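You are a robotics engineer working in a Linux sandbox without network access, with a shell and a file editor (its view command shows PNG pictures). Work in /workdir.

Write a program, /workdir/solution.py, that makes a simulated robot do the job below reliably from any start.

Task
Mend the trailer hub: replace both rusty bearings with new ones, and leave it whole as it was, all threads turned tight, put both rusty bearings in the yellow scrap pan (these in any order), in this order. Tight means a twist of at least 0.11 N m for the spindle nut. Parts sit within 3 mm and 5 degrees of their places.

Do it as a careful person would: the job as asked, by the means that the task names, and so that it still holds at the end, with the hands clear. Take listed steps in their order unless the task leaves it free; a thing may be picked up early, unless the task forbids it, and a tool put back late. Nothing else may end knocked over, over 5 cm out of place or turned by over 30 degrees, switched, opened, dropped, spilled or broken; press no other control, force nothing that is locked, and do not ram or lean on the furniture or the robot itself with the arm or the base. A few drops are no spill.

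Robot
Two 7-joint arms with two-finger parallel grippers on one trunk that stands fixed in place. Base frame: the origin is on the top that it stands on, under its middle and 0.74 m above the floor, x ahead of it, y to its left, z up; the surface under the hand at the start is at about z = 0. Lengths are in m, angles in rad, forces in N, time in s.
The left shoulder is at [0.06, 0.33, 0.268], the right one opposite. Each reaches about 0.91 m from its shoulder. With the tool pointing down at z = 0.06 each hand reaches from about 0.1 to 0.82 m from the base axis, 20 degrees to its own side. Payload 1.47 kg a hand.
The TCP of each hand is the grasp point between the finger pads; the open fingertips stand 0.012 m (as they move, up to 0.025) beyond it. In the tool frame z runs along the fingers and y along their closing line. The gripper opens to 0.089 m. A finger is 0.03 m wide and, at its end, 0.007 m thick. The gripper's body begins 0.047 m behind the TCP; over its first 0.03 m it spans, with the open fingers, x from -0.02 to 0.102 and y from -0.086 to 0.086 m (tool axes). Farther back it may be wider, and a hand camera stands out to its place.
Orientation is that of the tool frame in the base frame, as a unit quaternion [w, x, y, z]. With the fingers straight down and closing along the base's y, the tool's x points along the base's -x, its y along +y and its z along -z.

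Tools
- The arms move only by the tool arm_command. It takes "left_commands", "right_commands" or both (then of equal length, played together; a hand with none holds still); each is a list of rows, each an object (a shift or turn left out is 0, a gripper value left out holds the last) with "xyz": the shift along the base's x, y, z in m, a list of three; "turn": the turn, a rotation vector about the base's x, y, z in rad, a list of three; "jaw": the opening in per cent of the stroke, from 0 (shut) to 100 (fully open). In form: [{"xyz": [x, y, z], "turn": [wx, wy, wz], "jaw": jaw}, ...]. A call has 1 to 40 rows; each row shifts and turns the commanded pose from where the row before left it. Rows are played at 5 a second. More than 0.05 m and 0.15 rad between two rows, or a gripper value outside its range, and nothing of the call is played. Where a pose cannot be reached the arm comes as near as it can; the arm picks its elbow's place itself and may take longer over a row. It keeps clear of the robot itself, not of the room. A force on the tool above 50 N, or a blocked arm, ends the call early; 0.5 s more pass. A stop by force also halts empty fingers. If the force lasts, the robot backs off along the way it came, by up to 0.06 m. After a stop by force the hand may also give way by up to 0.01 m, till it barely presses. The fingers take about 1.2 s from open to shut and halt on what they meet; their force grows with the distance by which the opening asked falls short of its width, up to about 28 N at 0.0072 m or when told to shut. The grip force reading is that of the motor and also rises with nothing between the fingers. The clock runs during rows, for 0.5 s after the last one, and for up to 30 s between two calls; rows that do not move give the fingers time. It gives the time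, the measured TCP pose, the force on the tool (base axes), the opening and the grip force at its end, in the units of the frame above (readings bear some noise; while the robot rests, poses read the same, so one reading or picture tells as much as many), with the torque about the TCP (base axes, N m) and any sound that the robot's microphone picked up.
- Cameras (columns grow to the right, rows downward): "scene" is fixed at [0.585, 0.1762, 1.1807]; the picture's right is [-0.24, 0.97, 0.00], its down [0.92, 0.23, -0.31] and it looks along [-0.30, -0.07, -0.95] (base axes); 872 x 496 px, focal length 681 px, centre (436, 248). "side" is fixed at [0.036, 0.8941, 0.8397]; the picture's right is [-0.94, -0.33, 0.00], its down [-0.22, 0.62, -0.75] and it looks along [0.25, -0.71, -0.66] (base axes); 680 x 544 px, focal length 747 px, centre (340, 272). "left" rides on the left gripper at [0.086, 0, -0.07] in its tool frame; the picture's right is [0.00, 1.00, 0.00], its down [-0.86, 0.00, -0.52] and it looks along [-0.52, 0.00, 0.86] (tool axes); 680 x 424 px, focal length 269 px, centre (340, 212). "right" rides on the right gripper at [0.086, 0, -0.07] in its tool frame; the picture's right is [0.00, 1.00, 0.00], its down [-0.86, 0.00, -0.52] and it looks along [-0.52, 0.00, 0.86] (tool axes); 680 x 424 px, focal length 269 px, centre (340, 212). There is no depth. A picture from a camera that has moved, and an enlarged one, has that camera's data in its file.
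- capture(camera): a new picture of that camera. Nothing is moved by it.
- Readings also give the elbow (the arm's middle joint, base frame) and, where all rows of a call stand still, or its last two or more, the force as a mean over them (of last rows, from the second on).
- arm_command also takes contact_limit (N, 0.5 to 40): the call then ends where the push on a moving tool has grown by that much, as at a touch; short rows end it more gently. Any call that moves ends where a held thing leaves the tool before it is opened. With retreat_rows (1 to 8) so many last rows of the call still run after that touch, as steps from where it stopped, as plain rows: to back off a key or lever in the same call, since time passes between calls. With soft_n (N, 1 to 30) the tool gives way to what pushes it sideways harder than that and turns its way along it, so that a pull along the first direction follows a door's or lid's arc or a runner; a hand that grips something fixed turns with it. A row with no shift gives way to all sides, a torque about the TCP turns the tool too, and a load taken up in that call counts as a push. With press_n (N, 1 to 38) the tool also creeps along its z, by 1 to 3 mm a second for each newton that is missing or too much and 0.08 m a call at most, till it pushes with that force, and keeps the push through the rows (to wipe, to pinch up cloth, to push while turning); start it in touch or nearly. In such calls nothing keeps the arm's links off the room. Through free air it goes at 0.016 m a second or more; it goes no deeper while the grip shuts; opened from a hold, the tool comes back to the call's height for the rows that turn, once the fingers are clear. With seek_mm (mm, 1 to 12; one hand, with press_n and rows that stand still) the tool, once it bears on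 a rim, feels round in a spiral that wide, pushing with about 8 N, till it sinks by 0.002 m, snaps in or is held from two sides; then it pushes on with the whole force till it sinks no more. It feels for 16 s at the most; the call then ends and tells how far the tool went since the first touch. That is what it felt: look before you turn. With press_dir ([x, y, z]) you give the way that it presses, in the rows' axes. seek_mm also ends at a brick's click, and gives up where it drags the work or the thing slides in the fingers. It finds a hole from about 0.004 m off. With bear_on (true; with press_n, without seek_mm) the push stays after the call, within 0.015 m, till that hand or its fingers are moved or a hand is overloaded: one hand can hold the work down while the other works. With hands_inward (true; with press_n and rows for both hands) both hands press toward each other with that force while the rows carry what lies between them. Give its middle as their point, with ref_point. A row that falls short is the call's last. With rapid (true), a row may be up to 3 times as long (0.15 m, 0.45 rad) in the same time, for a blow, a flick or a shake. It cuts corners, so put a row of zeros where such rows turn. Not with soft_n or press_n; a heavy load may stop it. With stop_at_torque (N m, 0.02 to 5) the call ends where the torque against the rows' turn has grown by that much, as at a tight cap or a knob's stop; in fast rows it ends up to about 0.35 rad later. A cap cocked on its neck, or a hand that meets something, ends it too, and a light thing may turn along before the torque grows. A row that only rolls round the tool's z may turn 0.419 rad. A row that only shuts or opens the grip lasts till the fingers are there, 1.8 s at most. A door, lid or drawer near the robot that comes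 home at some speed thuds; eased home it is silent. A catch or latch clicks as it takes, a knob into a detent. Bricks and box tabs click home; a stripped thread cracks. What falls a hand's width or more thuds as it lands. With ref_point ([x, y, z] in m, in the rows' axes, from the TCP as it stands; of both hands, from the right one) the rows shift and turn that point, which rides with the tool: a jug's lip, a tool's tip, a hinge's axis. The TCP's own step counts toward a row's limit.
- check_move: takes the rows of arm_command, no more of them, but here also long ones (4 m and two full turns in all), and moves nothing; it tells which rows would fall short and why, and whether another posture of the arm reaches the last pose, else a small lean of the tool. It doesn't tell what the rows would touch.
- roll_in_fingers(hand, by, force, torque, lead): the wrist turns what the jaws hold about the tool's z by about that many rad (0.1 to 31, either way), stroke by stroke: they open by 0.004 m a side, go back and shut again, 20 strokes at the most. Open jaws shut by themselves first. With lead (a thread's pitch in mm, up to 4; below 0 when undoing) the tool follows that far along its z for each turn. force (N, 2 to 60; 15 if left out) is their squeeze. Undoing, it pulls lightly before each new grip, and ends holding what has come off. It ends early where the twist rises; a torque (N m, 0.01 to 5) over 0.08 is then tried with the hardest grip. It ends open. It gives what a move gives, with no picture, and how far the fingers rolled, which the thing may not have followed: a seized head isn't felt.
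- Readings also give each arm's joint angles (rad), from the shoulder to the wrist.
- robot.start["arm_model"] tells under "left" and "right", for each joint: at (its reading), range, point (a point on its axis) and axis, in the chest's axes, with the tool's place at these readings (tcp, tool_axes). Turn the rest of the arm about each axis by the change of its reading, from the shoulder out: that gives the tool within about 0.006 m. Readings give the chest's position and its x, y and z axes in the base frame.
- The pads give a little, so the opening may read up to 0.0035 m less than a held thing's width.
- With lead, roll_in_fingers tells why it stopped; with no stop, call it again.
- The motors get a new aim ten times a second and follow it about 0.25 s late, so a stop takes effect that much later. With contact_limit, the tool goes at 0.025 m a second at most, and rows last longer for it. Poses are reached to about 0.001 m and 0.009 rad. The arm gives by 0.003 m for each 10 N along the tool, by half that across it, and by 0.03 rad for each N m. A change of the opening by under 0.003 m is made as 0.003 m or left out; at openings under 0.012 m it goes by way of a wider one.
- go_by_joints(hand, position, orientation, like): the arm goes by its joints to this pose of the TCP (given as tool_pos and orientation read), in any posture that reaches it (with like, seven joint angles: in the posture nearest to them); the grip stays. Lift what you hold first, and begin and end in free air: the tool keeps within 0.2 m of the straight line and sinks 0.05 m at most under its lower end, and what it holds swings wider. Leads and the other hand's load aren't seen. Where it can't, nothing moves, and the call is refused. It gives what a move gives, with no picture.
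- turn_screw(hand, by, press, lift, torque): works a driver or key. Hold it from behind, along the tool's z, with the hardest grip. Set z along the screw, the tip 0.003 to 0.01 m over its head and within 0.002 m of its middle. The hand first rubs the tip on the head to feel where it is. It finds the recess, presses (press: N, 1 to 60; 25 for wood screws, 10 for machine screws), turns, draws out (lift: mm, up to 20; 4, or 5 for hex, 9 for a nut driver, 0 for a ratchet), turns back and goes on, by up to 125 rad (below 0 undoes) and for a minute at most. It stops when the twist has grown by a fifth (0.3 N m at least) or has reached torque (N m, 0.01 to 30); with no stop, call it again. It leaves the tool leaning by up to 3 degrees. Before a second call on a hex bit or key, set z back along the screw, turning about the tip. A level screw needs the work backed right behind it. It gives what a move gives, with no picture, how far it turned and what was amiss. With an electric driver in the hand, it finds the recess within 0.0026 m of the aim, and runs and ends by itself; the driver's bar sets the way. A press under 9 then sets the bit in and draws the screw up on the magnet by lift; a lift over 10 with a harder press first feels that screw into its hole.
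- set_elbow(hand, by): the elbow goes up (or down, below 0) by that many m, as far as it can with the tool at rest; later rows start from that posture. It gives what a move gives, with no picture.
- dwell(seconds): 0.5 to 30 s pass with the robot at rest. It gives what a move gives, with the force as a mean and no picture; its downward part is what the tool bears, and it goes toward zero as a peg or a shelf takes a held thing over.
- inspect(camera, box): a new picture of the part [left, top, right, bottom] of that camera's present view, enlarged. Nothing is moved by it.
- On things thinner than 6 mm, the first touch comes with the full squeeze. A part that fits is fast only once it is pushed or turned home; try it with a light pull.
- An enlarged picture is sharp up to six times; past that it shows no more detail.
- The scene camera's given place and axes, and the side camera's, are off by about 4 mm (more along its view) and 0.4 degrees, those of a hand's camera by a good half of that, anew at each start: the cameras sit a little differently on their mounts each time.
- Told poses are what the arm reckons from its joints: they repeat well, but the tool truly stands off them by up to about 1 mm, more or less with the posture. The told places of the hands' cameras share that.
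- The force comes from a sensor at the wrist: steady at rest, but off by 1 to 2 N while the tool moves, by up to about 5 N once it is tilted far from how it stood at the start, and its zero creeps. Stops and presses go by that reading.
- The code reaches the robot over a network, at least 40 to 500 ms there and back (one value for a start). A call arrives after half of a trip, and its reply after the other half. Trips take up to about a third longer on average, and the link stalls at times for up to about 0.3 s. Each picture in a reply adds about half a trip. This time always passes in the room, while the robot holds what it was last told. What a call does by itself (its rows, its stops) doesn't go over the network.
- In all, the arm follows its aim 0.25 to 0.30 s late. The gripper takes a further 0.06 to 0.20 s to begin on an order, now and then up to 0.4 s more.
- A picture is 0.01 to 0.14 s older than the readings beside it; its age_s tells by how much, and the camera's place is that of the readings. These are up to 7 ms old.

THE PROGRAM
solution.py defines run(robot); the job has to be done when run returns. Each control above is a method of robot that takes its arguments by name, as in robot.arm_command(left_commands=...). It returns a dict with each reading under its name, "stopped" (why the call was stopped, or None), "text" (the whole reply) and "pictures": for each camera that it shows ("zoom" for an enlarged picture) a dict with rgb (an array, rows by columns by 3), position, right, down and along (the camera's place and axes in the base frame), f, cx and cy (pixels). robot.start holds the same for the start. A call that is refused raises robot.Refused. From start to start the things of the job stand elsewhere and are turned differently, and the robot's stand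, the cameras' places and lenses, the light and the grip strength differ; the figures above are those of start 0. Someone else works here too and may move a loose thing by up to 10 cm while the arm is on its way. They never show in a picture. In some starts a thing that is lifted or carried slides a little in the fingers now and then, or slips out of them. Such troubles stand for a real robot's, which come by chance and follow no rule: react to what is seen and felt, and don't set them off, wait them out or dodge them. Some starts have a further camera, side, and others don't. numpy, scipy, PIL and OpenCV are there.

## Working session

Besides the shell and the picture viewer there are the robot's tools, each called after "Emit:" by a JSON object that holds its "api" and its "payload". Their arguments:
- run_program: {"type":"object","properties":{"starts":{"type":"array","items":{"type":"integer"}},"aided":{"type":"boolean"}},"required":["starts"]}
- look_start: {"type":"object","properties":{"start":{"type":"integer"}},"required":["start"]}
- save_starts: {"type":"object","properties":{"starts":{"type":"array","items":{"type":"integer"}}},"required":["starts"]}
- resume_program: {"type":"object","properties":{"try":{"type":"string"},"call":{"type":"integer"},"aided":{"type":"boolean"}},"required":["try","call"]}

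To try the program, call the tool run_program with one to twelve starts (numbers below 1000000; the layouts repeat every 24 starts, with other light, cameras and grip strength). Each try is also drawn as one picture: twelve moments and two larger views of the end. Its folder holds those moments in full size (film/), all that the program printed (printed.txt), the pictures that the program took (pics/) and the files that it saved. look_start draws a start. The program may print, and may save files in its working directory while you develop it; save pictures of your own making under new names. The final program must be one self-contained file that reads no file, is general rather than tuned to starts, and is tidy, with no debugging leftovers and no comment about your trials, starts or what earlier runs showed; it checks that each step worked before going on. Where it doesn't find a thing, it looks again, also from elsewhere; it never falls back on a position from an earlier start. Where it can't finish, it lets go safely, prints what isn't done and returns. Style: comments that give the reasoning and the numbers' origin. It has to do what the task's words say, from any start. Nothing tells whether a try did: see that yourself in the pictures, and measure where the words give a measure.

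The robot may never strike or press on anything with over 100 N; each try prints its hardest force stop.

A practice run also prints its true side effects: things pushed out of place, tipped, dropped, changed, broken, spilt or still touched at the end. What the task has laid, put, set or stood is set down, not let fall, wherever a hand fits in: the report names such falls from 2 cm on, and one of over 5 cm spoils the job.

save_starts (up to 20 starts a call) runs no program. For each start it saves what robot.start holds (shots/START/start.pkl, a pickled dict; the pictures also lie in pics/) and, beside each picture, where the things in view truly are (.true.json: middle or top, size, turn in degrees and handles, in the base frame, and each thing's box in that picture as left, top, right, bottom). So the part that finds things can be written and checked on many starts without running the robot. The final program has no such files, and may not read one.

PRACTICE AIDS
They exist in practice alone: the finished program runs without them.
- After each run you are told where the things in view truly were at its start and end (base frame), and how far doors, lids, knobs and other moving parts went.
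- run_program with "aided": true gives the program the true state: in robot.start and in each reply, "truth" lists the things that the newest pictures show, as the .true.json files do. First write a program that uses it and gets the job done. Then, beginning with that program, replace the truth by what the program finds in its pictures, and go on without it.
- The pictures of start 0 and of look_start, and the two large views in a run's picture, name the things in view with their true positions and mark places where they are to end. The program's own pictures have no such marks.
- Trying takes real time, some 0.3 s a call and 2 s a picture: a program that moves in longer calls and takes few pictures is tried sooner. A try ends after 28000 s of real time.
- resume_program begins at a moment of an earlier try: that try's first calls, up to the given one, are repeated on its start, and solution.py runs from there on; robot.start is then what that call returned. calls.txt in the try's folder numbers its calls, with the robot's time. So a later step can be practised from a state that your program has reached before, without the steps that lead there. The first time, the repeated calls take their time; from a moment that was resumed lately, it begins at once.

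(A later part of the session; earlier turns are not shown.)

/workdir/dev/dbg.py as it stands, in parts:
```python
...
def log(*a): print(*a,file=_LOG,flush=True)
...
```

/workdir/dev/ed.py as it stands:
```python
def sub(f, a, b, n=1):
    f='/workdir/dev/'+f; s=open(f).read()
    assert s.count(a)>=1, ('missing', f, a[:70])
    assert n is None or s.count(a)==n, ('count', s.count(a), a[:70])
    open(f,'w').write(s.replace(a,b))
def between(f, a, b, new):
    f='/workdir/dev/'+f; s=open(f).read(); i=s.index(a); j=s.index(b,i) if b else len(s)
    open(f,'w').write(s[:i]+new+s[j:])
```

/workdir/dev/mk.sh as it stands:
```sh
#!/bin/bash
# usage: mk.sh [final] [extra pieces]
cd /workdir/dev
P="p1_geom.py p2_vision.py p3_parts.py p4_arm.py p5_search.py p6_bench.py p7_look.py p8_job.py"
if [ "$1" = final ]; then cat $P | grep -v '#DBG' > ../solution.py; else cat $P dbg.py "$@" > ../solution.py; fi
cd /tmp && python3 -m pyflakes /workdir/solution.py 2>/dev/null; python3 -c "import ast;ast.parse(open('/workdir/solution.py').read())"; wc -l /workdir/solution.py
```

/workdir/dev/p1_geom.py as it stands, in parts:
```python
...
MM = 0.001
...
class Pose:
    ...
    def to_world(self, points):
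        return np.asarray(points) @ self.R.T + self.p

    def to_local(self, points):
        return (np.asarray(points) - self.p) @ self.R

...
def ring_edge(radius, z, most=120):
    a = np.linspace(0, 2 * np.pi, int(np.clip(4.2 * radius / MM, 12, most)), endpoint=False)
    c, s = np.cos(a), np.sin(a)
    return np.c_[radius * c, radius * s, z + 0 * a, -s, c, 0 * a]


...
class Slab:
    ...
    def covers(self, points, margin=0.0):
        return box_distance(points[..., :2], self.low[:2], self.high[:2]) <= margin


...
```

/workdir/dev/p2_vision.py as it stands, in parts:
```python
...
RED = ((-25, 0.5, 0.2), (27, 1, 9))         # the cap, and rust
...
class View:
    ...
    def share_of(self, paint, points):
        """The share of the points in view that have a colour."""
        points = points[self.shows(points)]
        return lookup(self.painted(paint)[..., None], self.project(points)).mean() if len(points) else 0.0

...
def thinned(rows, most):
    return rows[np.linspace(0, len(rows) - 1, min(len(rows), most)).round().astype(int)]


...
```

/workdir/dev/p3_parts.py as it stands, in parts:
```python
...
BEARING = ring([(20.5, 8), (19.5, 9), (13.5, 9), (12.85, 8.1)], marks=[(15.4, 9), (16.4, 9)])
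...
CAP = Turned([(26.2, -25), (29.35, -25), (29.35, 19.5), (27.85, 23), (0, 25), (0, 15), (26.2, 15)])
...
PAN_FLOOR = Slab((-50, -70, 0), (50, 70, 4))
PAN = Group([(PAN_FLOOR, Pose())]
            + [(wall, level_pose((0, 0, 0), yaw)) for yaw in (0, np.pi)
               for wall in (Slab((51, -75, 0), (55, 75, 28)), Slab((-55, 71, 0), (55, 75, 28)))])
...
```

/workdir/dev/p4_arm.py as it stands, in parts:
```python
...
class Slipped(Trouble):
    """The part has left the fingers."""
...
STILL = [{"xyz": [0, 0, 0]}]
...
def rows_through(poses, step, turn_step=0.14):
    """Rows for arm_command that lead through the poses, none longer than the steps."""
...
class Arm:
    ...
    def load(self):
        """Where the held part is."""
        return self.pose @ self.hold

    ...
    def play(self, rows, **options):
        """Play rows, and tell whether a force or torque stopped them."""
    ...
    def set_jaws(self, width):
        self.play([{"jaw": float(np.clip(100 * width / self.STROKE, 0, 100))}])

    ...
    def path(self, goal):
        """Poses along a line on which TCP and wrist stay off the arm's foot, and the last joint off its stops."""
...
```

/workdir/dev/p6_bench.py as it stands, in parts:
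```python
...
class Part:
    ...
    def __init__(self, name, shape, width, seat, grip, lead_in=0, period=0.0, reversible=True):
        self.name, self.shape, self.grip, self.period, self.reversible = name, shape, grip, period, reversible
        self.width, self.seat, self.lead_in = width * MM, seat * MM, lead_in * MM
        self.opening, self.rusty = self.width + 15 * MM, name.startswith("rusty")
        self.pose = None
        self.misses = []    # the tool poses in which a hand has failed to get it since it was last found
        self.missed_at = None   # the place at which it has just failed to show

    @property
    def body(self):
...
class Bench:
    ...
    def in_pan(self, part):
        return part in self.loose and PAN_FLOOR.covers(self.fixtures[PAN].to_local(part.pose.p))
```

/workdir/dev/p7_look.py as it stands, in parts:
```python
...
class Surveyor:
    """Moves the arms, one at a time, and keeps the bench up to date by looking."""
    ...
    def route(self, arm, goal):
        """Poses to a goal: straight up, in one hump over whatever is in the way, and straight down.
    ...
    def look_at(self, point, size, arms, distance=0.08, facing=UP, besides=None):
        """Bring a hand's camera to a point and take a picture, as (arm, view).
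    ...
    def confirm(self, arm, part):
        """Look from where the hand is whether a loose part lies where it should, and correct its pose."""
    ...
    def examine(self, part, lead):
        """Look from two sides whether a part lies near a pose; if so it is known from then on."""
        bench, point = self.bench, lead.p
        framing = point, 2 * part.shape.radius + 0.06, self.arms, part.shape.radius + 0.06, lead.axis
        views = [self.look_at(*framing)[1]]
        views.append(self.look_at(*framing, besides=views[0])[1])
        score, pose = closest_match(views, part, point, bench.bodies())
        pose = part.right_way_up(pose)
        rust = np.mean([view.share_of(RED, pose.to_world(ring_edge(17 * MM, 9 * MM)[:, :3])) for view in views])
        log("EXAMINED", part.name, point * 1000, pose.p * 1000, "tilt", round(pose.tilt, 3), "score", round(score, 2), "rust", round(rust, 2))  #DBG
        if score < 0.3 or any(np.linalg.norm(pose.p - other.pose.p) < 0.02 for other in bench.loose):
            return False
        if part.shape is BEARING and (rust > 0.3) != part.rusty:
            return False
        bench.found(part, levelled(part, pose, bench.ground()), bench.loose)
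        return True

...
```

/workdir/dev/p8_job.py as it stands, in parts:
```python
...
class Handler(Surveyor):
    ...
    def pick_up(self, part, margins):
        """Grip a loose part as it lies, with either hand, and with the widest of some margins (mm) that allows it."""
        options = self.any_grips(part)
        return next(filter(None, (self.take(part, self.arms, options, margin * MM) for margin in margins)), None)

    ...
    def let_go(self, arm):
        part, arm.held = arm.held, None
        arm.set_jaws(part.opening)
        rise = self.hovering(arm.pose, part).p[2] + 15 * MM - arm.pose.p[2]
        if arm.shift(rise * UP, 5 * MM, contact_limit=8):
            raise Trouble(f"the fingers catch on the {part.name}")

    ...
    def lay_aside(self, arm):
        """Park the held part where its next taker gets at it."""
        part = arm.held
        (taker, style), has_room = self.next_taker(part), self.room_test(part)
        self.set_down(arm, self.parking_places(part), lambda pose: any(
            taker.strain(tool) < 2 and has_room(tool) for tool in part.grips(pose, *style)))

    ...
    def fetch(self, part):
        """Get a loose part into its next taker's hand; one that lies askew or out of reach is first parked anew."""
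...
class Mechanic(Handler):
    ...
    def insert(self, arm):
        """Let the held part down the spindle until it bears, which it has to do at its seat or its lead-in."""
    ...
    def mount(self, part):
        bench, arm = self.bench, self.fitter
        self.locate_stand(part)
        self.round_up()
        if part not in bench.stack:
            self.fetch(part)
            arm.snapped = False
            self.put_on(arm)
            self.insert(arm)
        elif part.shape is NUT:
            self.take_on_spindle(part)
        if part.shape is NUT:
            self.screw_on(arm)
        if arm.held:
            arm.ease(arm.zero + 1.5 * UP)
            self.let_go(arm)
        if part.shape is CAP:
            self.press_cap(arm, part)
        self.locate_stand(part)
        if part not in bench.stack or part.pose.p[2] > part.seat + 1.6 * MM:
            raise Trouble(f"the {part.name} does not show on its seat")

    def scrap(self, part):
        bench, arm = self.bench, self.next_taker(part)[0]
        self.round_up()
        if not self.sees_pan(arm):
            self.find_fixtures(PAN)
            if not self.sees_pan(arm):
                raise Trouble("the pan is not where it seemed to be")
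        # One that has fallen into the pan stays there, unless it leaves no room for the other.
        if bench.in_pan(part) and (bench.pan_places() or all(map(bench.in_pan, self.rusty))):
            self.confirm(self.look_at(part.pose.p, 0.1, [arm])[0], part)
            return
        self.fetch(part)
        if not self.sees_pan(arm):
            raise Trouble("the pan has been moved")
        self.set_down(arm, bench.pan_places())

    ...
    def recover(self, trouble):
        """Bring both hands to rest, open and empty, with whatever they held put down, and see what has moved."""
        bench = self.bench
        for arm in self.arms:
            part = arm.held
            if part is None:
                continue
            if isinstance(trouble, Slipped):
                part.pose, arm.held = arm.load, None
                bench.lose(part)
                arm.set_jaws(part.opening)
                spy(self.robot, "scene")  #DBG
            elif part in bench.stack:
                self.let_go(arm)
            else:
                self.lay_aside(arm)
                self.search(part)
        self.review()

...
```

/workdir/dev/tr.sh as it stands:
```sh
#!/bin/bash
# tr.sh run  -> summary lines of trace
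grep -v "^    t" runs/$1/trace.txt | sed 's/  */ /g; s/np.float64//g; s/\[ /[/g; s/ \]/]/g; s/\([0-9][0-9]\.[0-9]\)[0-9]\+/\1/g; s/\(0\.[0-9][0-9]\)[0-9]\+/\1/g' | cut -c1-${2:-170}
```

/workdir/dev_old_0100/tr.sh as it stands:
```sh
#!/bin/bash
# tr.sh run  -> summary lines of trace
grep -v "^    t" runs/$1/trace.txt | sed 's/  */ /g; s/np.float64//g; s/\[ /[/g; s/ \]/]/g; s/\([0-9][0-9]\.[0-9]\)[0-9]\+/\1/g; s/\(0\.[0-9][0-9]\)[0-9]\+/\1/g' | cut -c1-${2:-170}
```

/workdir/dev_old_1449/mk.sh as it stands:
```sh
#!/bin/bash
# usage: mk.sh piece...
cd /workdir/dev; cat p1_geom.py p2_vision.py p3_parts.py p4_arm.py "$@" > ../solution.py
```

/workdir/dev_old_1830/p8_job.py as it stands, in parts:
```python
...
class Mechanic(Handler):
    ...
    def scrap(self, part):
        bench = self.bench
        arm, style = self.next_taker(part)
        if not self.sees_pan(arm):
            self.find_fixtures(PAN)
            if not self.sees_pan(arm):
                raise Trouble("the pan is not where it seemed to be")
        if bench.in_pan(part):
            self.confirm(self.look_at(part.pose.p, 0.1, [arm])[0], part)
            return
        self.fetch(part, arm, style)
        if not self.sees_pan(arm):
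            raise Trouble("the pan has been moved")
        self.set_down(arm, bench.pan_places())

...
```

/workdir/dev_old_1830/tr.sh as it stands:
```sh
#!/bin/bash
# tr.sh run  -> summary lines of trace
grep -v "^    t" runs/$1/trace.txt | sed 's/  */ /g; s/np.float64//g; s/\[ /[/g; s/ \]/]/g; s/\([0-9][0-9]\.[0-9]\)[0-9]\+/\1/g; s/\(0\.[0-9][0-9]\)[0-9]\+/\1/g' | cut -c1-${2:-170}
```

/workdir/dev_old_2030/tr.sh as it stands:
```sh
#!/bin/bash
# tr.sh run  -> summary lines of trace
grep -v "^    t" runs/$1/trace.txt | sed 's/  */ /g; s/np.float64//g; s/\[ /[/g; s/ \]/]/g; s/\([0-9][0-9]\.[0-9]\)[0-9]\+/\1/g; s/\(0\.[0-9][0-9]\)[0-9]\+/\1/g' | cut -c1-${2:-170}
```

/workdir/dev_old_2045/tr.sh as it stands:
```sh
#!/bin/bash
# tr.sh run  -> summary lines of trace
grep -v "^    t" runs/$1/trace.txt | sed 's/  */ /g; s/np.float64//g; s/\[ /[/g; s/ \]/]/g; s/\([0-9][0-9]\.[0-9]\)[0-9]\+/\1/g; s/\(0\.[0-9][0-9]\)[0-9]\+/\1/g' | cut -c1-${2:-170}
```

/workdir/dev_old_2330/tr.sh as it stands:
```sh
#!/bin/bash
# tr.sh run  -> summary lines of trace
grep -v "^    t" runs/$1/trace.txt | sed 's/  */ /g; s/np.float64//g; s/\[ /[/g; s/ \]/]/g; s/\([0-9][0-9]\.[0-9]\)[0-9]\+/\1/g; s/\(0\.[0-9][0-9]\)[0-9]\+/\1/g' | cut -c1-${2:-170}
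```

```bash
cd /workdir; python3 - <<'EOF'
import sys; sys.path.insert(0,'/workdir/dev')
from ed import *
sub('p7_look.py','''        rust = np.mean([view.share_of(RED, pose.to_world(ring_edge(17 * MM, 9 * MM)[:, :3])) for view in views])''',
'''        red = np.mean([view.share_of(RED, pose.to_world(thinned(part.shape.surface, 400))) for view in views])''')
sub('p7_look.py','''"rust", round(rust, 2))''','''"red", round(red, 2))''')
sub('p7_look.py','''        if part.shape is BEARING and (rust > 0.3) != part.rusty:
''','''        # Only their colour tells the bearings apart, and the cap from the hub's barrel.
        if part.shape in (BEARING, CAP) and (red > 0.4) != (part.rusty or part.shape is CAP):
''')
sub('p6_bench.py','''        self.missed_at = None   # the place at which it has just failed to show
''','''        self.missed_at = None   # the place at which it has just failed to show
        self.fallen = False     # whether it last left the fingers by slipping
''')
sub('p8_job.py','''        part, arm.held = arm.held, None
        arm.set_jaws(part.opening)
        rise''','''        part, arm.held = arm.held, None
        part.fallen = False
        arm.set_jaws(part.opening)
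        rise''')
sub('p8_job.py','''                part.pose, arm.held = arm.load, None
''','''                part.pose, part.fallen, arm.held = arm.load, True, None
''')
between('p8_job.py','''        # One that has fallen into the pan stays''','''        self.fetch(part)
        if not self.sees_pan''','''        if bench.in_pan(part):
            # One that has fallen in is taken out to be set down properly, unless it lies in too tight a corner.
            helper = part.fallen and self.pick_up(part, (4, 2))
            if not helper:
                return self.confirm(self.look_at(part.pose.p, 0.1, [arm])[0], part)
            self.lay_aside(helper)
''')
EOF
cat > dev/drop2.py <<'EOF'

_travel=Surveyor.travel; _DROPS=[0]; _RNG=[None]
def _travel2(self, arm, goal):
    if _RNG[0] is None: _RNG[0]=np.random.default_rng(int(self.scene.rgb.sum())%100000)
    rng=_RNG[0]
    pan=arm.held and PAN_FLOOR.covers(self.bench.fixtures[PAN].to_local(goal.p))
    if arm.held and _DROPS[0]<4 and np.linalg.norm(goal.p-arm.pose.p)>0.03 and rng.random()<(0.35 if pan else 0.12):
        poses=self.route(arm, goal)
        rows=rows_through([arm.pose, poses[0]], 15*MM)+STILL+rows_through(poses[:-1], 25*MM)+STILL
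        k=len(rows)-1 if pan else int(rng.integers(1,len(rows)))
        part=arm.held; arm.play(rows[:max(k-2,1)]); arm.held=None
        with contextlib.suppress(Trouble): arm.play([dict(r, jaw=100*part.opening/arm.STROKE) for r in rows[max(k-2,1):k+1]])
        arm.held=part
        _DROPS[0]+=1; log("DROP", part.name, arm.load.p*1000)
        raise Slipped("dropped on purpose"+(" over the pan" if pan else ""))
    _travel(self, arm, goal)
Surveyor.travel=_travel2
EOF
dev/mk.sh drop2.py; grep -n "def scrap" -A24 dev/p8_job.py
```

```text
2114 /workdir/solution.py
468:    def scrap(self, part):
469-        bench, arm = self.bench, self.next_taker(part)[0]
470-        self.round_up()
471-        if not self.sees_pan(arm):
472-            self.find_fixtures(PAN)
473-            if not self.sees_pan(arm):
474-                raise Trouble("the pan is not where it seemed to be")
475-        if bench.in_pan(part):
476-            # One that has fallen in is taken out to be set down properly, unless it lies in too tight a corner.
477-            helper = part.fallen and self.pick_up(part, (4, 2))
478-            if not helper:
479-                return self.confirm(self.look_at(part.pose.p, 0.1, [arm])[0], part)
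480-            self.lay_aside(helper)
481-        self.fetch(part)
482-        if not self.sees_pan(arm):
483-            raise Trouble("the pan has been moved")
484-        self.set_down(arm, bench.pan_places())
485-
486-    def finish(self):
487-        self.review()
488-        for part in self.rusty:
489-            if not self.bench.in_pan(part):
490-                self.scrap(part)
491-        self.park(*self.arms)
492-
```

Emit:
{"api": "run_program", "payload": {"starts": [124,125,126,127,128,129,130,131,132,133,134,135], "aided": true}}

```text
start 124: the program ran to its end; ended at 2739 s after 1336 calls; force stops 0; side effects: wj rusty outer was dropped, not set down; rusty bearing was let fall 6 cm into its place; picture: runs/041_start124/film.png
truly, at the start (base frame, m): new blue bearing middle [0.324, -0.109, 0.026], turned 103.0 degrees; new blue bearing middle [0.159, -0.278, 0.018], turned 17.0 degrees; hub body middle [0.24, 0.25, 0.1], turned -90.0 degrees; dust cap middle [0.24, 0.25, 0.144], turned -90.0 degrees; yellow scrap pan inside top [0.54, -0.27, 0.004], turned -90.0 degrees; axle stand middle [0.24, 0.25, 0.085], turned -90.0 degrees; hub leaflet middle [0.514, 0.078, 0.133], turned -88.0 degrees; hub board middle [0.28, 0.0, 0.009], turned -90.0 degrees
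truly, at the end (base frame, m): new blue bearing middle [0.242, 0.25, 0.128], turned -1.0 degrees; hub body middle [0.243, 0.25, 0.1], turned -2.0 degrees; thrust washer middle [0.242, 0.25, 0.14], turned -49.0 degrees; spindle nut middle [0.242, 0.25, 0.15], turned -63.0 degrees; dust cap middle [0.243, 0.25, 0.144], turned -60.0 degrees; rusty bearing middle [0.543, -0.293, 0.013], turned -103.0 degrees; rusty bearing middle [0.54, -0.236, 0.013], turned -90.0 degrees; yellow scrap pan inside top [0.54, -0.27, 0.004], turned -90.0 degrees
Trouble: the rusty outer bearing left the fingers.
Trouble: the rusty outer bearing left the fingers.
Trouble: dropped on purpose.
Trouble: the washer left the fingers.
Trouble: the washer left the fingers.
Trouble: dropped on purpose over the pan.
Trouble: dropped on purpose over the pan.
Trouble: dropped on purpose over the pan.
The hub is mended and both rusty bearings are in the pan.

start 125: the program ran to its end; ended at 1911 s after 1066 calls; force stops 0; side effects: rusty bearing was let fall 5 cm into its place; picture: runs/041_start125/film.png
truly, at the start (base frame, m): new blue bearing middle [0.162, -0.064, 0.02], turned 101.0 degrees; new blue bearing middle [0.259, -0.083, 0.026], turned 110.0 degrees; hub body middle [0.24, 0.25, 0.1], turned -90.0 degrees; dust cap middle [0.24, 0.25, 0.144], turned -90.0 degrees; yellow scrap pan inside top [0.54, -0.27, 0.004], turned -90.0 degrees; hub leaflet middle [0.548, 0.173, 0.133], turned -103.0 degrees; axle stand middle [0.24, 0.25, 0.085], turned -90.0 degrees
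truly, at the end (base frame, m): new blue bearing middle [0.241, 0.25, 0.076], turned 160.0 degrees; new blue bearing middle [0.241, 0.25, 0.128], turned 148.0 degrees; hub body middle [0.241, 0.25, 0.1], turned 179.0 degrees; thrust washer middle [0.241, 0.251, 0.14], turned -96.0 degrees; spindle nut middle [0.241, 0.25, 0.15], turned -63.0 degrees; dust cap middle [0.241, 0.25, 0.144], turned -57.0 degrees; rusty bearing middle [0.54, -0.294, 0.013], turned -166.0 degrees; rusty bearing middle [0.54, -0.238, 0.013], turned 143.0 degrees; yellow scrap pan inside top [0.54, -0.27, 0.004], turned -90.0 degrees
Trouble: dropped on purpose.
Trouble: dropped on purpose.
Trouble: the new outer bearing does not go down to its seat.
Trouble: dropped on purpose over the pan.
The hub is mended and both rusty bearings are in the pan.

start 126: the program ran to its end; ended at 1599 s after 918 calls; force stops 0; side effects: none; picture: runs/041_start126/film.png
truly, at the start (base frame, m): new blue bearing middle [0.187, -0.325, 0.024], turned 75.0 degrees; new blue bearing middle [0.316, -0.216, 0.024], turned -128.0 degrees; hub body middle [0.24, 0.25, 0.1], turned -90.0 degrees; dust cap middle [0.24, 0.25, 0.144], turned -90.0 degrees; yellow scrap pan inside top [0.54, -0.27, 0.004], turned -90.0 degrees; axle stand middle [0.24, 0.25, 0.085], turned -90.0 degrees; hub leaflet middle [0.551, 0.205, 0.133], turned -97.0 degrees; hub board middle [0.28, 0.0, 0.009], turned -90.0 degrees
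truly, at the end (base frame, m): new blue bearing middle [0.241, 0.25, 0.076], turned 88.0 degrees; new blue bearing middle [0.241, 0.251, 0.128], turned -104.0 degrees; hub body middle [0.241, 0.251, 0.1], turned -92.0 degrees; thrust washer middle [0.241, 0.25, 0.14], turned -150.0 degrees; spindle nut middle [0.241, 0.25, 0.15], turned -62.0 degrees; dust cap middle [0.241, 0.251, 0.144], turned -79.0 degrees; rusty bearing middle [0.54, -0.294, 0.013], turned -165.0 degrees; rusty bearing middle [0.54, -0.237, 0.013], turned -90.0 degrees; yellow scrap pan inside top [0.54, -0.27, 0.004], turned -90.0 degrees
Trouble: dropped on purpose.
Trouble: dropped on purpose.
Trouble: the washer is not where it was.
The hub is mended and both rusty bearings are in the pan.

start 127: the program ran to its end; ended at 1732 s after 977 calls; force stops 0; side effects: wj rusty inner was dropped, not set down; rusty bearing was let fall 5 cm into its place; picture: runs/041_start127/film.png
truly, at the start (base frame, m): new blue bearing middle [0.336, -0.123, 0.026], turned 90.0 degrees; new blue bearing middle [0.202, -0.168, 0.024], turned 27.0 degrees; hub body middle [0.24, 0.25, 0.1], turned -90.0 degrees; dust cap middle [0.24, 0.25, 0.144], turned -90.0 degrees; yellow scrap pan inside top [0.54, -0.27, 0.004], turned -90.0 degrees; axle stand middle [0.24, 0.25, 0.085], turned -90.0 degrees; hub leaflet middle [0.517, 0.186, 0.133], turned -86.0 degrees
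truly, at the end (base frame, m): new blue bearing middle [0.241, 0.249, 0.128], turned 132.0 degrees; new blue bearing middle [0.241, 0.249, 0.076], turned 40.0 degrees; hub body middle [0.241, 0.25, 0.1], turned -92.0 degrees; thrust washer middle [0.242, 0.25, 0.14], turned -65.0 degrees; spindle nut middle [0.241, 0.25, 0.15], turned -75.0 degrees; dust cap middle [0.241, 0.25, 0.144], turned -64.0 degrees; rusty bearing middle [0.541, -0.293, 0.013], turned -134.0 degrees; rusty bearing middle [0.54, -0.235, 0.013], turned 156.0 degrees; yellow scrap pan inside top [0.54, -0.27, 0.004], turned -90.0 degrees
Trouble: dropped on purpose.
Trouble: dropped on purpose.
Trouble: dropped on purpose.
Trouble: the dust cap left the fingers.
Trouble: dropped on purpose over the pan.
The hub is mended and both rusty bearings are in the pan.

start 128: the program ran to its end; ended at 1826 s after 1012 calls; force stops 0; side effects: none; picture: runs/041_start128/film.png
truly, at the start (base frame, m): new blue bearing middle [0.201, -0.05, 0.026], turned -3.0 degrees; new blue bearing middle [0.331, -0.243, 0.024], turned 123.0 degrees; hub body middle [0.24, 0.25, 0.1], turned -90.0 degrees; dust cap middle [0.24, 0.25, 0.144], turned -90.0 degrees; yellow scrap pan inside top [0.54, -0.27, 0.004], turned -90.0 degrees; hub board middle [0.28, 0.0, 0.009], turned -90.0 degrees; axle stand middle [0.24, 0.25, 0.085], turned -90.0 degrees; hub leaflet middle [0.539, 0.103, 0.133], turned -91.0 degrees
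truly, at the end (base frame, m): new blue bearing middle [0.241, 0.25, 0.076], turned -80.0 degrees; new blue bearing middle [0.241, 0.25, 0.128], turned -168.0 degrees; hub body middle [0.241, 0.25, 0.1], turned -92.0 degrees; thrust washer middle [0.241, 0.25, 0.14], turned -68.0 degrees; spindle nut middle [0.241, 0.25, 0.15], turned -123.0 degrees; dust cap middle [0.241, 0.25, 0.144], turned -60.0 degrees; rusty bearing middle [0.541, -0.295, 0.013], turned -120.0 degrees; rusty bearing middle [0.54, -0.239, 0.013], turned 164.0 degrees; yellow scrap pan inside top [0.54, -0.27, 0.004], turned -90.0 degrees
Trouble: dropped on purpose.
Trouble: the new outer bearing does not go down to its seat.
The hub is mended and both rusty bearings are in the pan.

start 129: the program ran to its end; ended at 1921 s after 951 calls; force stops 0; side effects: none; picture: runs/041_start129/film.png
truly, at the start (base frame, m): new blue bearing middle [0.207, 0.043, 0.026], turned 165.0 degrees; new blue bearing middle [0.223, -0.068, 0.026], turned 66.0 degrees; hub body middle [0.24, 0.3, 0.1], turned -90.0 degrees; dust cap middle [0.24, 0.3, 0.144], turned -90.0 degrees; yellow scrap pan inside top [0.54, -0.22, 0.004], turned -90.0 degrees; hub leaflet middle [0.514, 0.261, 0.133], turned -89.0 degrees; hub board middle [0.28, 0.05, 0.009], turned -90.0 degrees; axle stand middle [0.24, 0.3, 0.085], turned -90.0 degrees
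truly, at the end (base frame, m): new blue bearing middle [0.238, 0.299, 0.076], turned -107.0 degrees; new blue bearing middle [0.238, 0.299, 0.128], turned -179.0 degrees; hub body middle [0.238, 0.299, 0.1], turned -92.0 degrees; thrust washer middle [0.238, 0.299, 0.14], turned 22.0 degrees; spindle nut middle [0.239, 0.299, 0.15], turned -63.0 degrees; dust cap middle [0.238, 0.299, 0.144], turned -61.0 degrees; rusty bearing middle [0.542, -0.244, 0.013], turned 152.0 degrees; rusty bearing middle [0.541, -0.188, 0.013], turned -114.0 degrees; yellow scrap pan inside top [0.54, -0.22, 0.004], turned -90.0 degrees
Trouble: dropped on purpose.
Trouble: dropped on purpose.
Trouble: dropped on purpose.
Trouble: dropped on purpose.
Trouble: the spindle nut is not where it was.
The hub is mended and both rusty bearings are in the pan.

start 130: the program ran to its end; ended at 1814 s after 911 calls; force stops 0; side effects: none; picture: runs/041_start130/film.png
truly, at the start (base frame, m): new blue bearing middle [0.305, -0.317, 0.024], turned 161.0 degrees; new blue bearing middle [0.333, -0.143, 0.026], turned 137.0 degrees; hub body middle [0.24, 0.25, 0.1], turned -90.0 degrees; dust cap middle [0.24, 0.25, 0.144], turned -90.0 degrees; yellow scrap pan inside top [0.54, -0.27, 0.004], turned -90.0 degrees; hub leaflet middle [0.513, 0.175, 0.133], turned -90.0 degrees; axle stand middle [0.24, 0.25, 0.085], turned -90.0 degrees; hub board middle [0.28, 0.0, 0.009], turned -90.0 degrees
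truly, at the end (base frame, m): new blue bearing middle [0.24, 0.25, 0.128], turned -77.0 degrees; new blue bearing middle [0.24, 0.25, 0.076], turned 165.0 degrees; hub body middle [0.24, 0.25, 0.1], turned 180.0 degrees; thrust washer middle [0.24, 0.25, 0.14], turned -60.0 degrees; spindle nut middle [0.24, 0.25, 0.151], turned 115.0 degrees; dust cap middle [0.24, 0.25, 0.144], turned -75.0 degrees; rusty bearing middle [0.542, -0.293, 0.013], turned -164.0 degrees; rusty bearing middle [0.54, -0.235, 0.013], turned -75.0 degrees; yellow scrap pan inside top [0.54, -0.27, 0.004], turned -90.0 degrees
Trouble: the hub body is not where it was.
Trouble: the new outer bearing does not go down to its seat.
The hub is mended and both rusty bearings are in the pan.

start 131: the program ran to its end; ended at 1238 s after 695 calls; force stops 0; side effects: none; picture: runs/041_start131/film.png
truly, at the start (base frame, m): new blue bearing middle [0.254, -0.128, 0.026], turned -29.0 degrees; new blue bearing middle [0.16, -0.234, 0.019], turned 76.0 degrees; hub body middle [0.24, 0.25, 0.1], turned -90.0 degrees; dust cap middle [0.24, 0.25, 0.144], turned -90.0 degrees; yellow scrap pan inside top [0.54, -0.27, 0.004], turned -90.0 degrees; hub leaflet middle [0.559, 0.22, 0.133], turned -97.0 degrees; axle stand middle [0.24, 0.25, 0.085], turned -90.0 degrees; hub board middle [0.28, 0.0, 0.009], turned -90.0 degrees
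truly, at the end (base frame, m): new blue bearing middle [0.24, 0.25, 0.076], turned -14.0 degrees; new blue bearing middle [0.106, -0.155, 0.009], turned -121.0 degrees; brass spacer middle [0.24, 0.25, 0.102], turned -83.0 degrees; hub body middle [0.24, 0.251, 0.1], turned -90.0 degrees; thrust washer middle [0.261, -0.022, 0.02], turned -90.0 degrees; spindle nut middle [0.341, 0.097, 0.025], turned 45.0 degrees; dust cap middle [0.341, 0.018, 0.042], turned -90.0 degrees; rusty bearing middle [0.341, -0.182, 0.024], turned -90.0 degrees; rusty bearing middle [0.32, -0.062, 0.026], turned -90.0 degrees; yellow scrap pan inside top [0.54, -0.27, 0.004], turned -90.0 degrees
Trouble: dropped on purpose.
Trouble: dropped on purpose.
Trouble: the hand does not get over the spindle.
Trouble: there is no room to put the new outer bearing down.
Trouble: there is no room to put the new outer bearing down.
Trouble: there is no room to put the new outer bearing down.
Trouble: there is no room to put the new outer bearing down.
Trouble: there is no room to put the new outer bearing down.
Trouble: there is no room to put the new outer bearing down.
Trouble: there is no room to put the new outer bearing down.
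Giving up: there is no room to put the new outer bearing down.
Not done: fitting the new outer bearing; fitting the washer; fitting the spindle nut; fitting the dust cap; putting the rusty inner bearing in the pan; putting the rusty outer bearing in the pan; a last look at the pan, with the hands drawn back

start 132: the program ran to its end; ended at 2145 s after 1200 calls; force stops 0; side effects: rusty bearing was let fall 5 cm into its place; picture: runs/041_start132/film.png
truly, at the start (base frame, m): new blue bearing middle [0.218, 0.105, 0.026], turned 163.0 degrees; new blue bearing middle [0.293, -0.225, 0.024], turned -112.0 degrees; hub body middle [0.24, 0.25, 0.1], turned -90.0 degrees; dust cap middle [0.24, 0.25, 0.144], turned -90.0 degrees; yellow scrap pan inside top [0.54, -0.27, 0.004], turned -90.0 degrees; hub leaflet middle [0.517, 0.112, 0.133], turned -89.0 degrees; axle stand middle [0.24, 0.25, 0.085], turned -90.0 degrees; hub board middle [0.28, 0.0, 0.009], turned -90.0 degrees; charger switch middle [0.88, 0.102, 0.387], turned to -0.0 degrees (shut 0.0, open 50.0)
truly, at the end (base frame, m): new blue bearing middle [0.239, 0.251, 0.076], turned 57.0 degrees; new blue bearing middle [0.239, 0.25, 0.128], turned -85.0 degrees; hub body middle [0.239, 0.251, 0.1], turned -92.0 degrees; thrust washer middle [0.239, 0.25, 0.14], turned -65.0 degrees; spindle nut middle [0.239, 0.25, 0.15], turned -11.0 degrees; dust cap middle [0.239, 0.251, 0.144], turned -45.0 degrees; rusty bearing middle [0.54, -0.294, 0.013], turned -83.0 degrees; rusty bearing middle [0.541, -0.238, 0.013], turned -81.0 degrees; yellow scrap pan inside top [0.54, -0.27, 0.004], turned -90.0 degrees
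truly, parts that move: charger switch turns from 0 (shut) to 50 (open) degrees: -0 at the start, -0 to -0 on the way, -0 at the end
Trouble: the rusty outer bearing left the fingers.
Trouble: the washer is not where it was.
Trouble: dropped on purpose.
Trouble: dropped on purpose over the pan.
Trouble: dropped on purpose over the pan.
Trouble: the rusty inner bearing left the fingers.
Trouble: dropped on purpose.
Trouble: the rusty inner bearing left the fingers.
Trouble: the rusty outer bearing left the fingers.
The hub is mended and both rusty bearings are in the pan.

start 133: the program ran to its end; ended at 1568 s after 897 calls; force stops 0; side effects: none; picture: runs/041_start133/film.png
truly, at the start (base frame, m): new blue bearing middle [0.239, -0.261, 0.024], turned -80.0 degrees; new blue bearing middle [0.218, -0.335, 0.024], turned -42.0 degrees; hub body middle [0.24, 0.25, 0.1], turned -90.0 degrees; dust cap middle [0.24, 0.25, 0.144], turned -90.0 degrees; yellow scrap pan inside top [0.54, -0.27, 0.004], turned -90.0 degrees; axle stand middle [0.24, 0.25, 0.085], turned -90.0 degrees; hub leaflet middle [0.573, 0.256, 0.133], turned -89.0 degrees; hub board middle [0.28, 0.0, 0.009], turned -90.0 degrees
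truly, at the end (base frame, m): new blue bearing middle [0.242, 0.25, 0.128], turned -1.0 degrees; new blue bearing middle [0.242, 0.249, 0.076], turned -30.0 degrees; hub body middle [0.242, 0.249, 0.1], turned -90.0 degrees; thrust washer middle [0.242, 0.25, 0.14], turned -43.0 degrees; spindle nut middle [0.242, 0.25, 0.151], turned 65.0 degrees; dust cap middle [0.242, 0.249, 0.144], turned -74.0 degrees; rusty bearing middle [0.539, -0.294, 0.013], turned -136.0 degrees; rusty bearing middle [0.54, -0.236, 0.013], turned -75.0 degrees; yellow scrap pan inside top [0.54, -0.27, 0.004], turned -90.0 degrees
Trouble: dropped on purpose over the pan.
The hub is mended and both rusty bearings are in the pan.

start 134: the program ran to its end; ended at 1766 s after 907 calls; force stops 0; side effects: none; picture: runs/041_start134/film.png
truly, at the start (base frame, m): new blue bearing middle [0.207, -0.091, 0.026], turned 68.0 degrees; new blue bearing middle [0.311, -0.164, 0.024], turned -166.0 degrees; hub body middle [0.24, 0.25, 0.1], turned -90.0 degrees; dust cap middle [0.24, 0.25, 0.144], turned -90.0 degrees; yellow scrap pan inside top [0.54, -0.27, 0.004], turned -90.0 degrees; hub leaflet middle [0.527, 0.26, 0.133], turned -82.0 degrees; axle stand middle [0.24, 0.25, 0.085], turned -90.0 degrees; hub board middle [0.28, 0.0, 0.009], turned -90.0 degrees
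truly, at the end (base frame, m): new blue bearing middle [0.241, 0.251, 0.076], turned -4.0 degrees; new blue bearing middle [0.241, 0.251, 0.128], turned -142.0 degrees; hub body middle [0.241, 0.251, 0.1], turned -92.0 degrees; thrust washer middle [0.241, 0.251, 0.14], turned -68.0 degrees; spindle nut middle [0.241, 0.251, 0.15], turned -75.0 degrees; dust cap middle [0.241, 0.251, 0.144], turned 54.0 degrees; rusty bearing middle [0.54, -0.293, 0.013], turned -165.0 degrees; rusty bearing middle [0.54, -0.238, 0.013], turned 150.0 degrees; yellow scrap pan inside top [0.54, -0.27, 0.004], turned -90.0 degrees
Trouble: dropped on purpose.
Trouble: dropped on purpose.
The hub is mended and both rusty bearings are in the pan.

start 135: the program ran to its end; ended at 1891 s after 998 calls; force stops 0; side effects: rusty bearing was let fall 4 cm into its place; picture: runs/041_start135/film.png
truly, at the start (base frame, m): new blue bearing middle [0.197, 0.039, 0.026], turned -9.0 degrees; new blue bearing middle [0.159, -0.259, 0.018], turned 101.0 degrees; hub body middle [0.24, 0.25, 0.1], turned -90.0 degrees; dust cap middle [0.24, 0.25, 0.144], turned -90.0 degrees; yellow scrap pan inside top [0.54, -0.27, 0.004], turned -90.0 degrees; hub leaflet middle [0.511, 0.209, 0.133], turned -91.0 degrees; hub board middle [0.28, 0.0, 0.009], turned -90.0 degrees; axle stand middle [0.24, 0.25, 0.085], turned -90.0 degrees
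truly, at the end (base frame, m): new blue bearing middle [0.239, 0.251, 0.076], turned -99.0 degrees; new blue bearing middle [0.239, 0.251, 0.128], turned 134.0 degrees; hub body middle [0.239, 0.251, 0.1], turned -93.0 degrees; thrust washer middle [0.238, 0.251, 0.14], turned -63.0 degrees; spindle nut middle [0.239, 0.25, 0.15], turned -65.0 degrees; dust cap middle [0.239, 0.251, 0.144], turned -60.0 degrees; rusty bearing middle [0.544, -0.294, 0.013], turned -151.0 degrees; rusty bearing middle [0.544, -0.238, 0.013], turned -60.0 degrees; yellow scrap pan inside top [0.54, -0.27, 0.004], turned -90.0 degrees
Trouble: dropped on purpose over the pan.
Trouble: dropped on purpose.
The hub is mended and both rusty bearings are in the pan.
```

```bash
cd /workdir; dev/tr.sh 041_start131 200 | grep -v -e REVIEW -e SIGHT | awk '/fitting the new outer/{f=1} f' | grep -v '^ \[' | head -40; for r in 125 128 130; do grep -v '^    t' runs/041_start$r/trace.txt | grep -B9 -A1 'not go down' | grep -e STAND -e HOLD -e SANK -e 'TRUTH new' -e CHOSE| cut -c1-150; echo; done
```

```text
STEP fitting the new outer bearing
STAND [239.0 251.0] 0.55 [('hub body', (100.0), -0.01, 0.78)]
 ABSENT new outer bearing 0.42 0.61
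 CHOSE left [0.10 -0.15 0.03] yaw 1.83 tilt 0.0 cost 2.07
CONFIRM new outer bearing [105.5 -154.4 8.584] [-0.32 0.25 -0.41] 0.9
 check left [0.23 0.25 0.20] 2.88 0.0 left hand would fall short: row 1 (row 1: the arm would meet the other arm; short by 0.00 m and 0.0 rad; another posture of the arm reaches the last pose)
 check left [0.23 0.25 0.20] 2.62 0.0 left hand would fall short: row 1 (row 1: the arm would meet the other arm; short by 0.00 m and 0.0 rad; another posture of the arm reaches the last pose)
 check left [0.23 0.25 0.20] -3.14 0.0 left hand would fall short: row 1 (row 1: the arm would meet the other arm; short by 0.00 m and 0.0 rad; another posture of the arm reaches the last pose)
 check left [0.23 0.25 0.20] 2.1 0.0 left hand would fall short: row 1 (row 1: the arm would meet the other arm; short by 0.00 m and 0.0 rad; another posture of the arm reaches the last pose)
 check left [0.23 0.25 0.20] 1.57 0.0 left hand would fall short: row 1 (row 1: the arm would meet the other arm; short by 0.00 m and 0.0 rad; another posture of the arm reaches the last pose)
 check left [0.23 0.25 0.20] 1.05 0.0 left hand would fall short: row 1 (row 1: the arm would meet the other arm; short by 0.00 m and 0.0 rad; another posture of the arm reaches the last pose)
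 check left [0.23 0.25 0.20] 0.53 0.0 left hand would fall short: row 1 (row 1: the arm would meet the other arm; short by 0.00 m and 0.0 rad; another posture of the arm reaches the last pose)
 check left [0.23 0.25 0.20] -0.78 0.0 left hand would fall short: row 1 (row 1: the arm would meet the other arm; short by 0.00 m and 0.0 rad; another posture of the arm reaches the last pose)
TROUBLE the hand does not get over the spindle
 check left [0.24 -0.08 0.05] 1.83 0.0 left hand would fall short: row 1 (row 1: the arm would meet the other arm; short by 0.00 m and 0.0 rad; another posture of the arm reaches the last pose)
 check left [0.24 -0.08 0.05] 2.36 0.0 left hand would fall short: row 1 (row 1: the arm would meet the other arm; short by 0.00 m and 0.0 rad; another posture of the arm reaches the last pose)
 check left [0.24 -0.08 0.05] 1.31 0.0 left hand would fall short: row 1 (row 1: the arm would meet the other arm; short by 0.00 m and 0.0 rad; another posture of the arm reaches the last pose)
 check left [0.24 -0.08 0.05] 0.79 0.0 left hand would fall short: row 1 (row 1: the arm would meet the other arm; short by 0.00 m and 0.0 rad; another posture of the arm reaches the last pose)
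 check left [0.22 -0.08 0.05] 2.88 0.0 left hand would fall short: row 1 (row 1: the arm would meet the other arm; short by 0.00 m and 0.0 rad; another posture of the arm reaches the last pose)
 check left [0.28 0.09 0.05] 2.88 0.0 left hand would fall short: row 1 (row 1: the arm would meet the other arm; short by 0.00 m and 0.0 rad; another posture of the arm reaches the last pose)
 check left [0.22 -0.08 0.05] -2.88 0.0 left hand would fall short: row 1 (row 1: the arm would meet the other arm; short by 0.00 m and 0.0 rad; another posture of the arm reaches the last pose)
 check left [0.28 0.09 0.05] -2.88 0.0 left hand would fall short: row 1 (row 1: the arm would meet the other arm; short by 0.00 m and 0.0 rad; another posture of the arm reaches the last pose)
 check left [0.26 -0.08 0.05] 2.88 0.0 left hand would fall short: row 1 (row 1: the arm would meet the other arm; short by 0.00 m and 0.0 rad; another posture of the arm reaches the last pose)
 check left [0.28 0.07 0.05] 1.31 0.0 left hand would fall short: row 1 (row 1: the arm would meet the other arm; short by 0.00 m and 0.0 rad; another posture of the arm reaches the last pose)
TROUBLE there is no room to put the new outer bearing down
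 check left [0.24 -0.08 0.05] 1.83 0.0 left hand would fall short: row 1 (row 1: the arm would meet the other arm; short by 0.00 m and 0.0 rad; another posture of the arm reaches the last pose)
 check left [0.24 -0.08 0.05] 2.36 0.0 left hand would fall short: row 1 (row 1: the arm would meet the other arm; short by 0.00 m and 0.0 rad; another posture of the arm reaches the last pose)
 check left [0.24 -0.08 0.05] 1.31 0.0 left hand would fall short: row 1 (row 1: the arm would meet the other arm; short by 0.00 m and 0.0 rad; another posture of the arm reaches the last pose)
 check left [0.24 -0.08 0.05] 0.79 0.0 left hand would fall short: row 1 (row 1: the arm would meet the other arm; short by 0.00 m and 0.0 rad; another posture of the arm reaches the last pose)
 check left [0.22 -0.08 0.05] 2.88 0.0 left hand would fall short: row 1 (row 1: the arm would meet the other arm; short by 0.00 m and 0.0 rad; another posture of the arm reaches the last pose)
 check left [0.28 0.09 0.05] 2.88 0.0 left hand would fall short: row 1 (row 1: the arm would meet the other arm; short by 0.00 m and 0.0 rad; another posture of the arm reaches the last pose)
 check left [0.22 -0.08 0.05] -2.88 0.0 left hand would fall short: row 1 (row 1: the arm would meet the other arm; short by 0.00 m and 0.0 rad; another posture of the arm reaches the last pose)
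 check left [0.28 0.09 0.05] -2.88 0.0 left hand would fall short: row 1 (row 1: the arm would meet the other arm; short by 0.00 m and 0.0 rad; another posture of the arm reaches the last pose)
 check left [0.26 -0.08 0.05] 2.88 0.0 left hand would fall short: row 1 (row 1: the arm would meet the other arm; short by 0.00 m and 0.0 rad; another posture of the arm reaches the last pose)
 check left [0.28 0.07 0.05] 1.31 0.0 left hand would fall short: row 1 (row 1: the arm would meet the other arm; short by 0.00 m and 0.0 rad; another posture of the arm reaches the last pose)
TROUBLE there is no room to put the new outer bearing down
 check left [0.24 -0.08 0.05] 1.83 0.0 left hand would fall short: row 1 (row 1: the arm would meet the other arm; short by 0.00 m and 0.0 rad; another posture of the arm reaches the last pose)
 check left [0.24 -0.08 0.05] 2.36 0.0 left hand would fall short: row 1 (row 1: the arm would meet the other arm; short by 0.00 m and 0.0 rad; another posture of the arm reaches the last pose)
 check left [0.24 -0.08 0.05] 1.31 0.0 left hand would fall short: row 1 (row 1: the arm would meet the other arm; short by 0.00 m and 0.0 rad; another posture of the arm reaches the last pose)
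 check left [0.24 -0.08 0.05] 0.79 0.0 left hand would fall short: row 1 (row 1: the arm would meet the other arm; short by 0.00 m and 0.0 rad; another posture of the arm reaches the last pose)
STAND [241.079 249.895] 0.54 [('hub body', np.float64(100.0), 0.0, 0.77)]
  CHOSE left [ 0.259 -0.082  0.051] yaw 2.09 tilt 0.0 cost 0.0
  CHOSE left [0.24  0.25  0.204] yaw 2.88 tilt 0.0 cost 0.69
HOLD new outer bearing [ 0.392 -0.162 -0.239] 0.82 tilt 0.003 at [240.966 250.213 180.066]
      TRUTH new blue bearing (0.241, 0.25, 0.18) 154.0 0
SANK new outer bearing True 2.8
      TRUTH new blue bearing (0.24, 0.25, 0.17) 151.0 3

STAND [240.974 249.126] 0.6 [('hub body', np.float64(100.0), -0.01, 0.79)]
  CHOSE left [ 0.331 -0.244  0.049] yaw 2.09 tilt 0.0 cost 1.26
  CHOSE left [0.241 0.249 0.205] yaw 2.62 tilt 0.01 cost 0.7
HOLD new outer bearing [-0.008  0.025  0.057] 0.82 tilt 0.007 at [241.54  248.848 178.364]
      TRUTH new blue bearing (0.242, 0.249, 0.179) 153.0 0
SANK new outer bearing True 2.6
      TRUTH new blue bearing (0.24, 0.25, 0.171) 153.0 2

STAND [240.182 249.562] 0.54 [('hub body', np.float64(100.0), -0.0, 0.77)]
  CHOSE left [ 0.304 -0.318  0.049] yaw 1.83 tilt 0.0 cost 2.3
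  CHOSE left [0.241 0.249 0.204] yaw 2.62 tilt 0.0 cost 0.65
HOLD new outer bearing [ 0.446  0.515 -0.114] 0.83 tilt 0.001 at [240.558 248.785 179.191]
      TRUTH new blue bearing (0.242, 0.249, 0.179) -154.0 0
SANK new outer bearing True 4.1
      TRUTH new blue bearing (0.24, 0.25, 0.17) -155.0 3
```

```bash
cd /workdir; dev/tr.sh 041_start132 200 | grep -A2 'rusty.*left the fingers' | grep -e TROUBLE -e 'TRUTH rusty'; grep -c 'not go down' runs/0{33,34,35,37,39,40,41}_start*/printed.txt | grep -v ':0' | tr '\n' ' '
```

```text
TROUBLE the rusty outer bearing left the fingers
 TRUTH rusty bearing (0.29, 0.07, 0.02) -85.0 0
TROUBLE the rusty inner bearing left the fingers
 TRUTH rusty bearing (0.46, -0.15, 0.00) 151.0 0
TROUBLE the rusty inner bearing left the fingers
 TRUTH rusty bearing (0.40, -0.15, 0.02) 175.0 90
TROUBLE the rusty outer bearing left the fingers
 TRUTH rusty bearing (0.29, 0.07, 0.02) -82.0 0
runs/033_start64/printed.txt:1 runs/039_start105/printed.txt:1 runs/040_start112/printed.txt:1 runs/041_start125/printed.txt:1 runs/041_start128/printed.txt:1 runs/041_start130/printed.txt:1 
```

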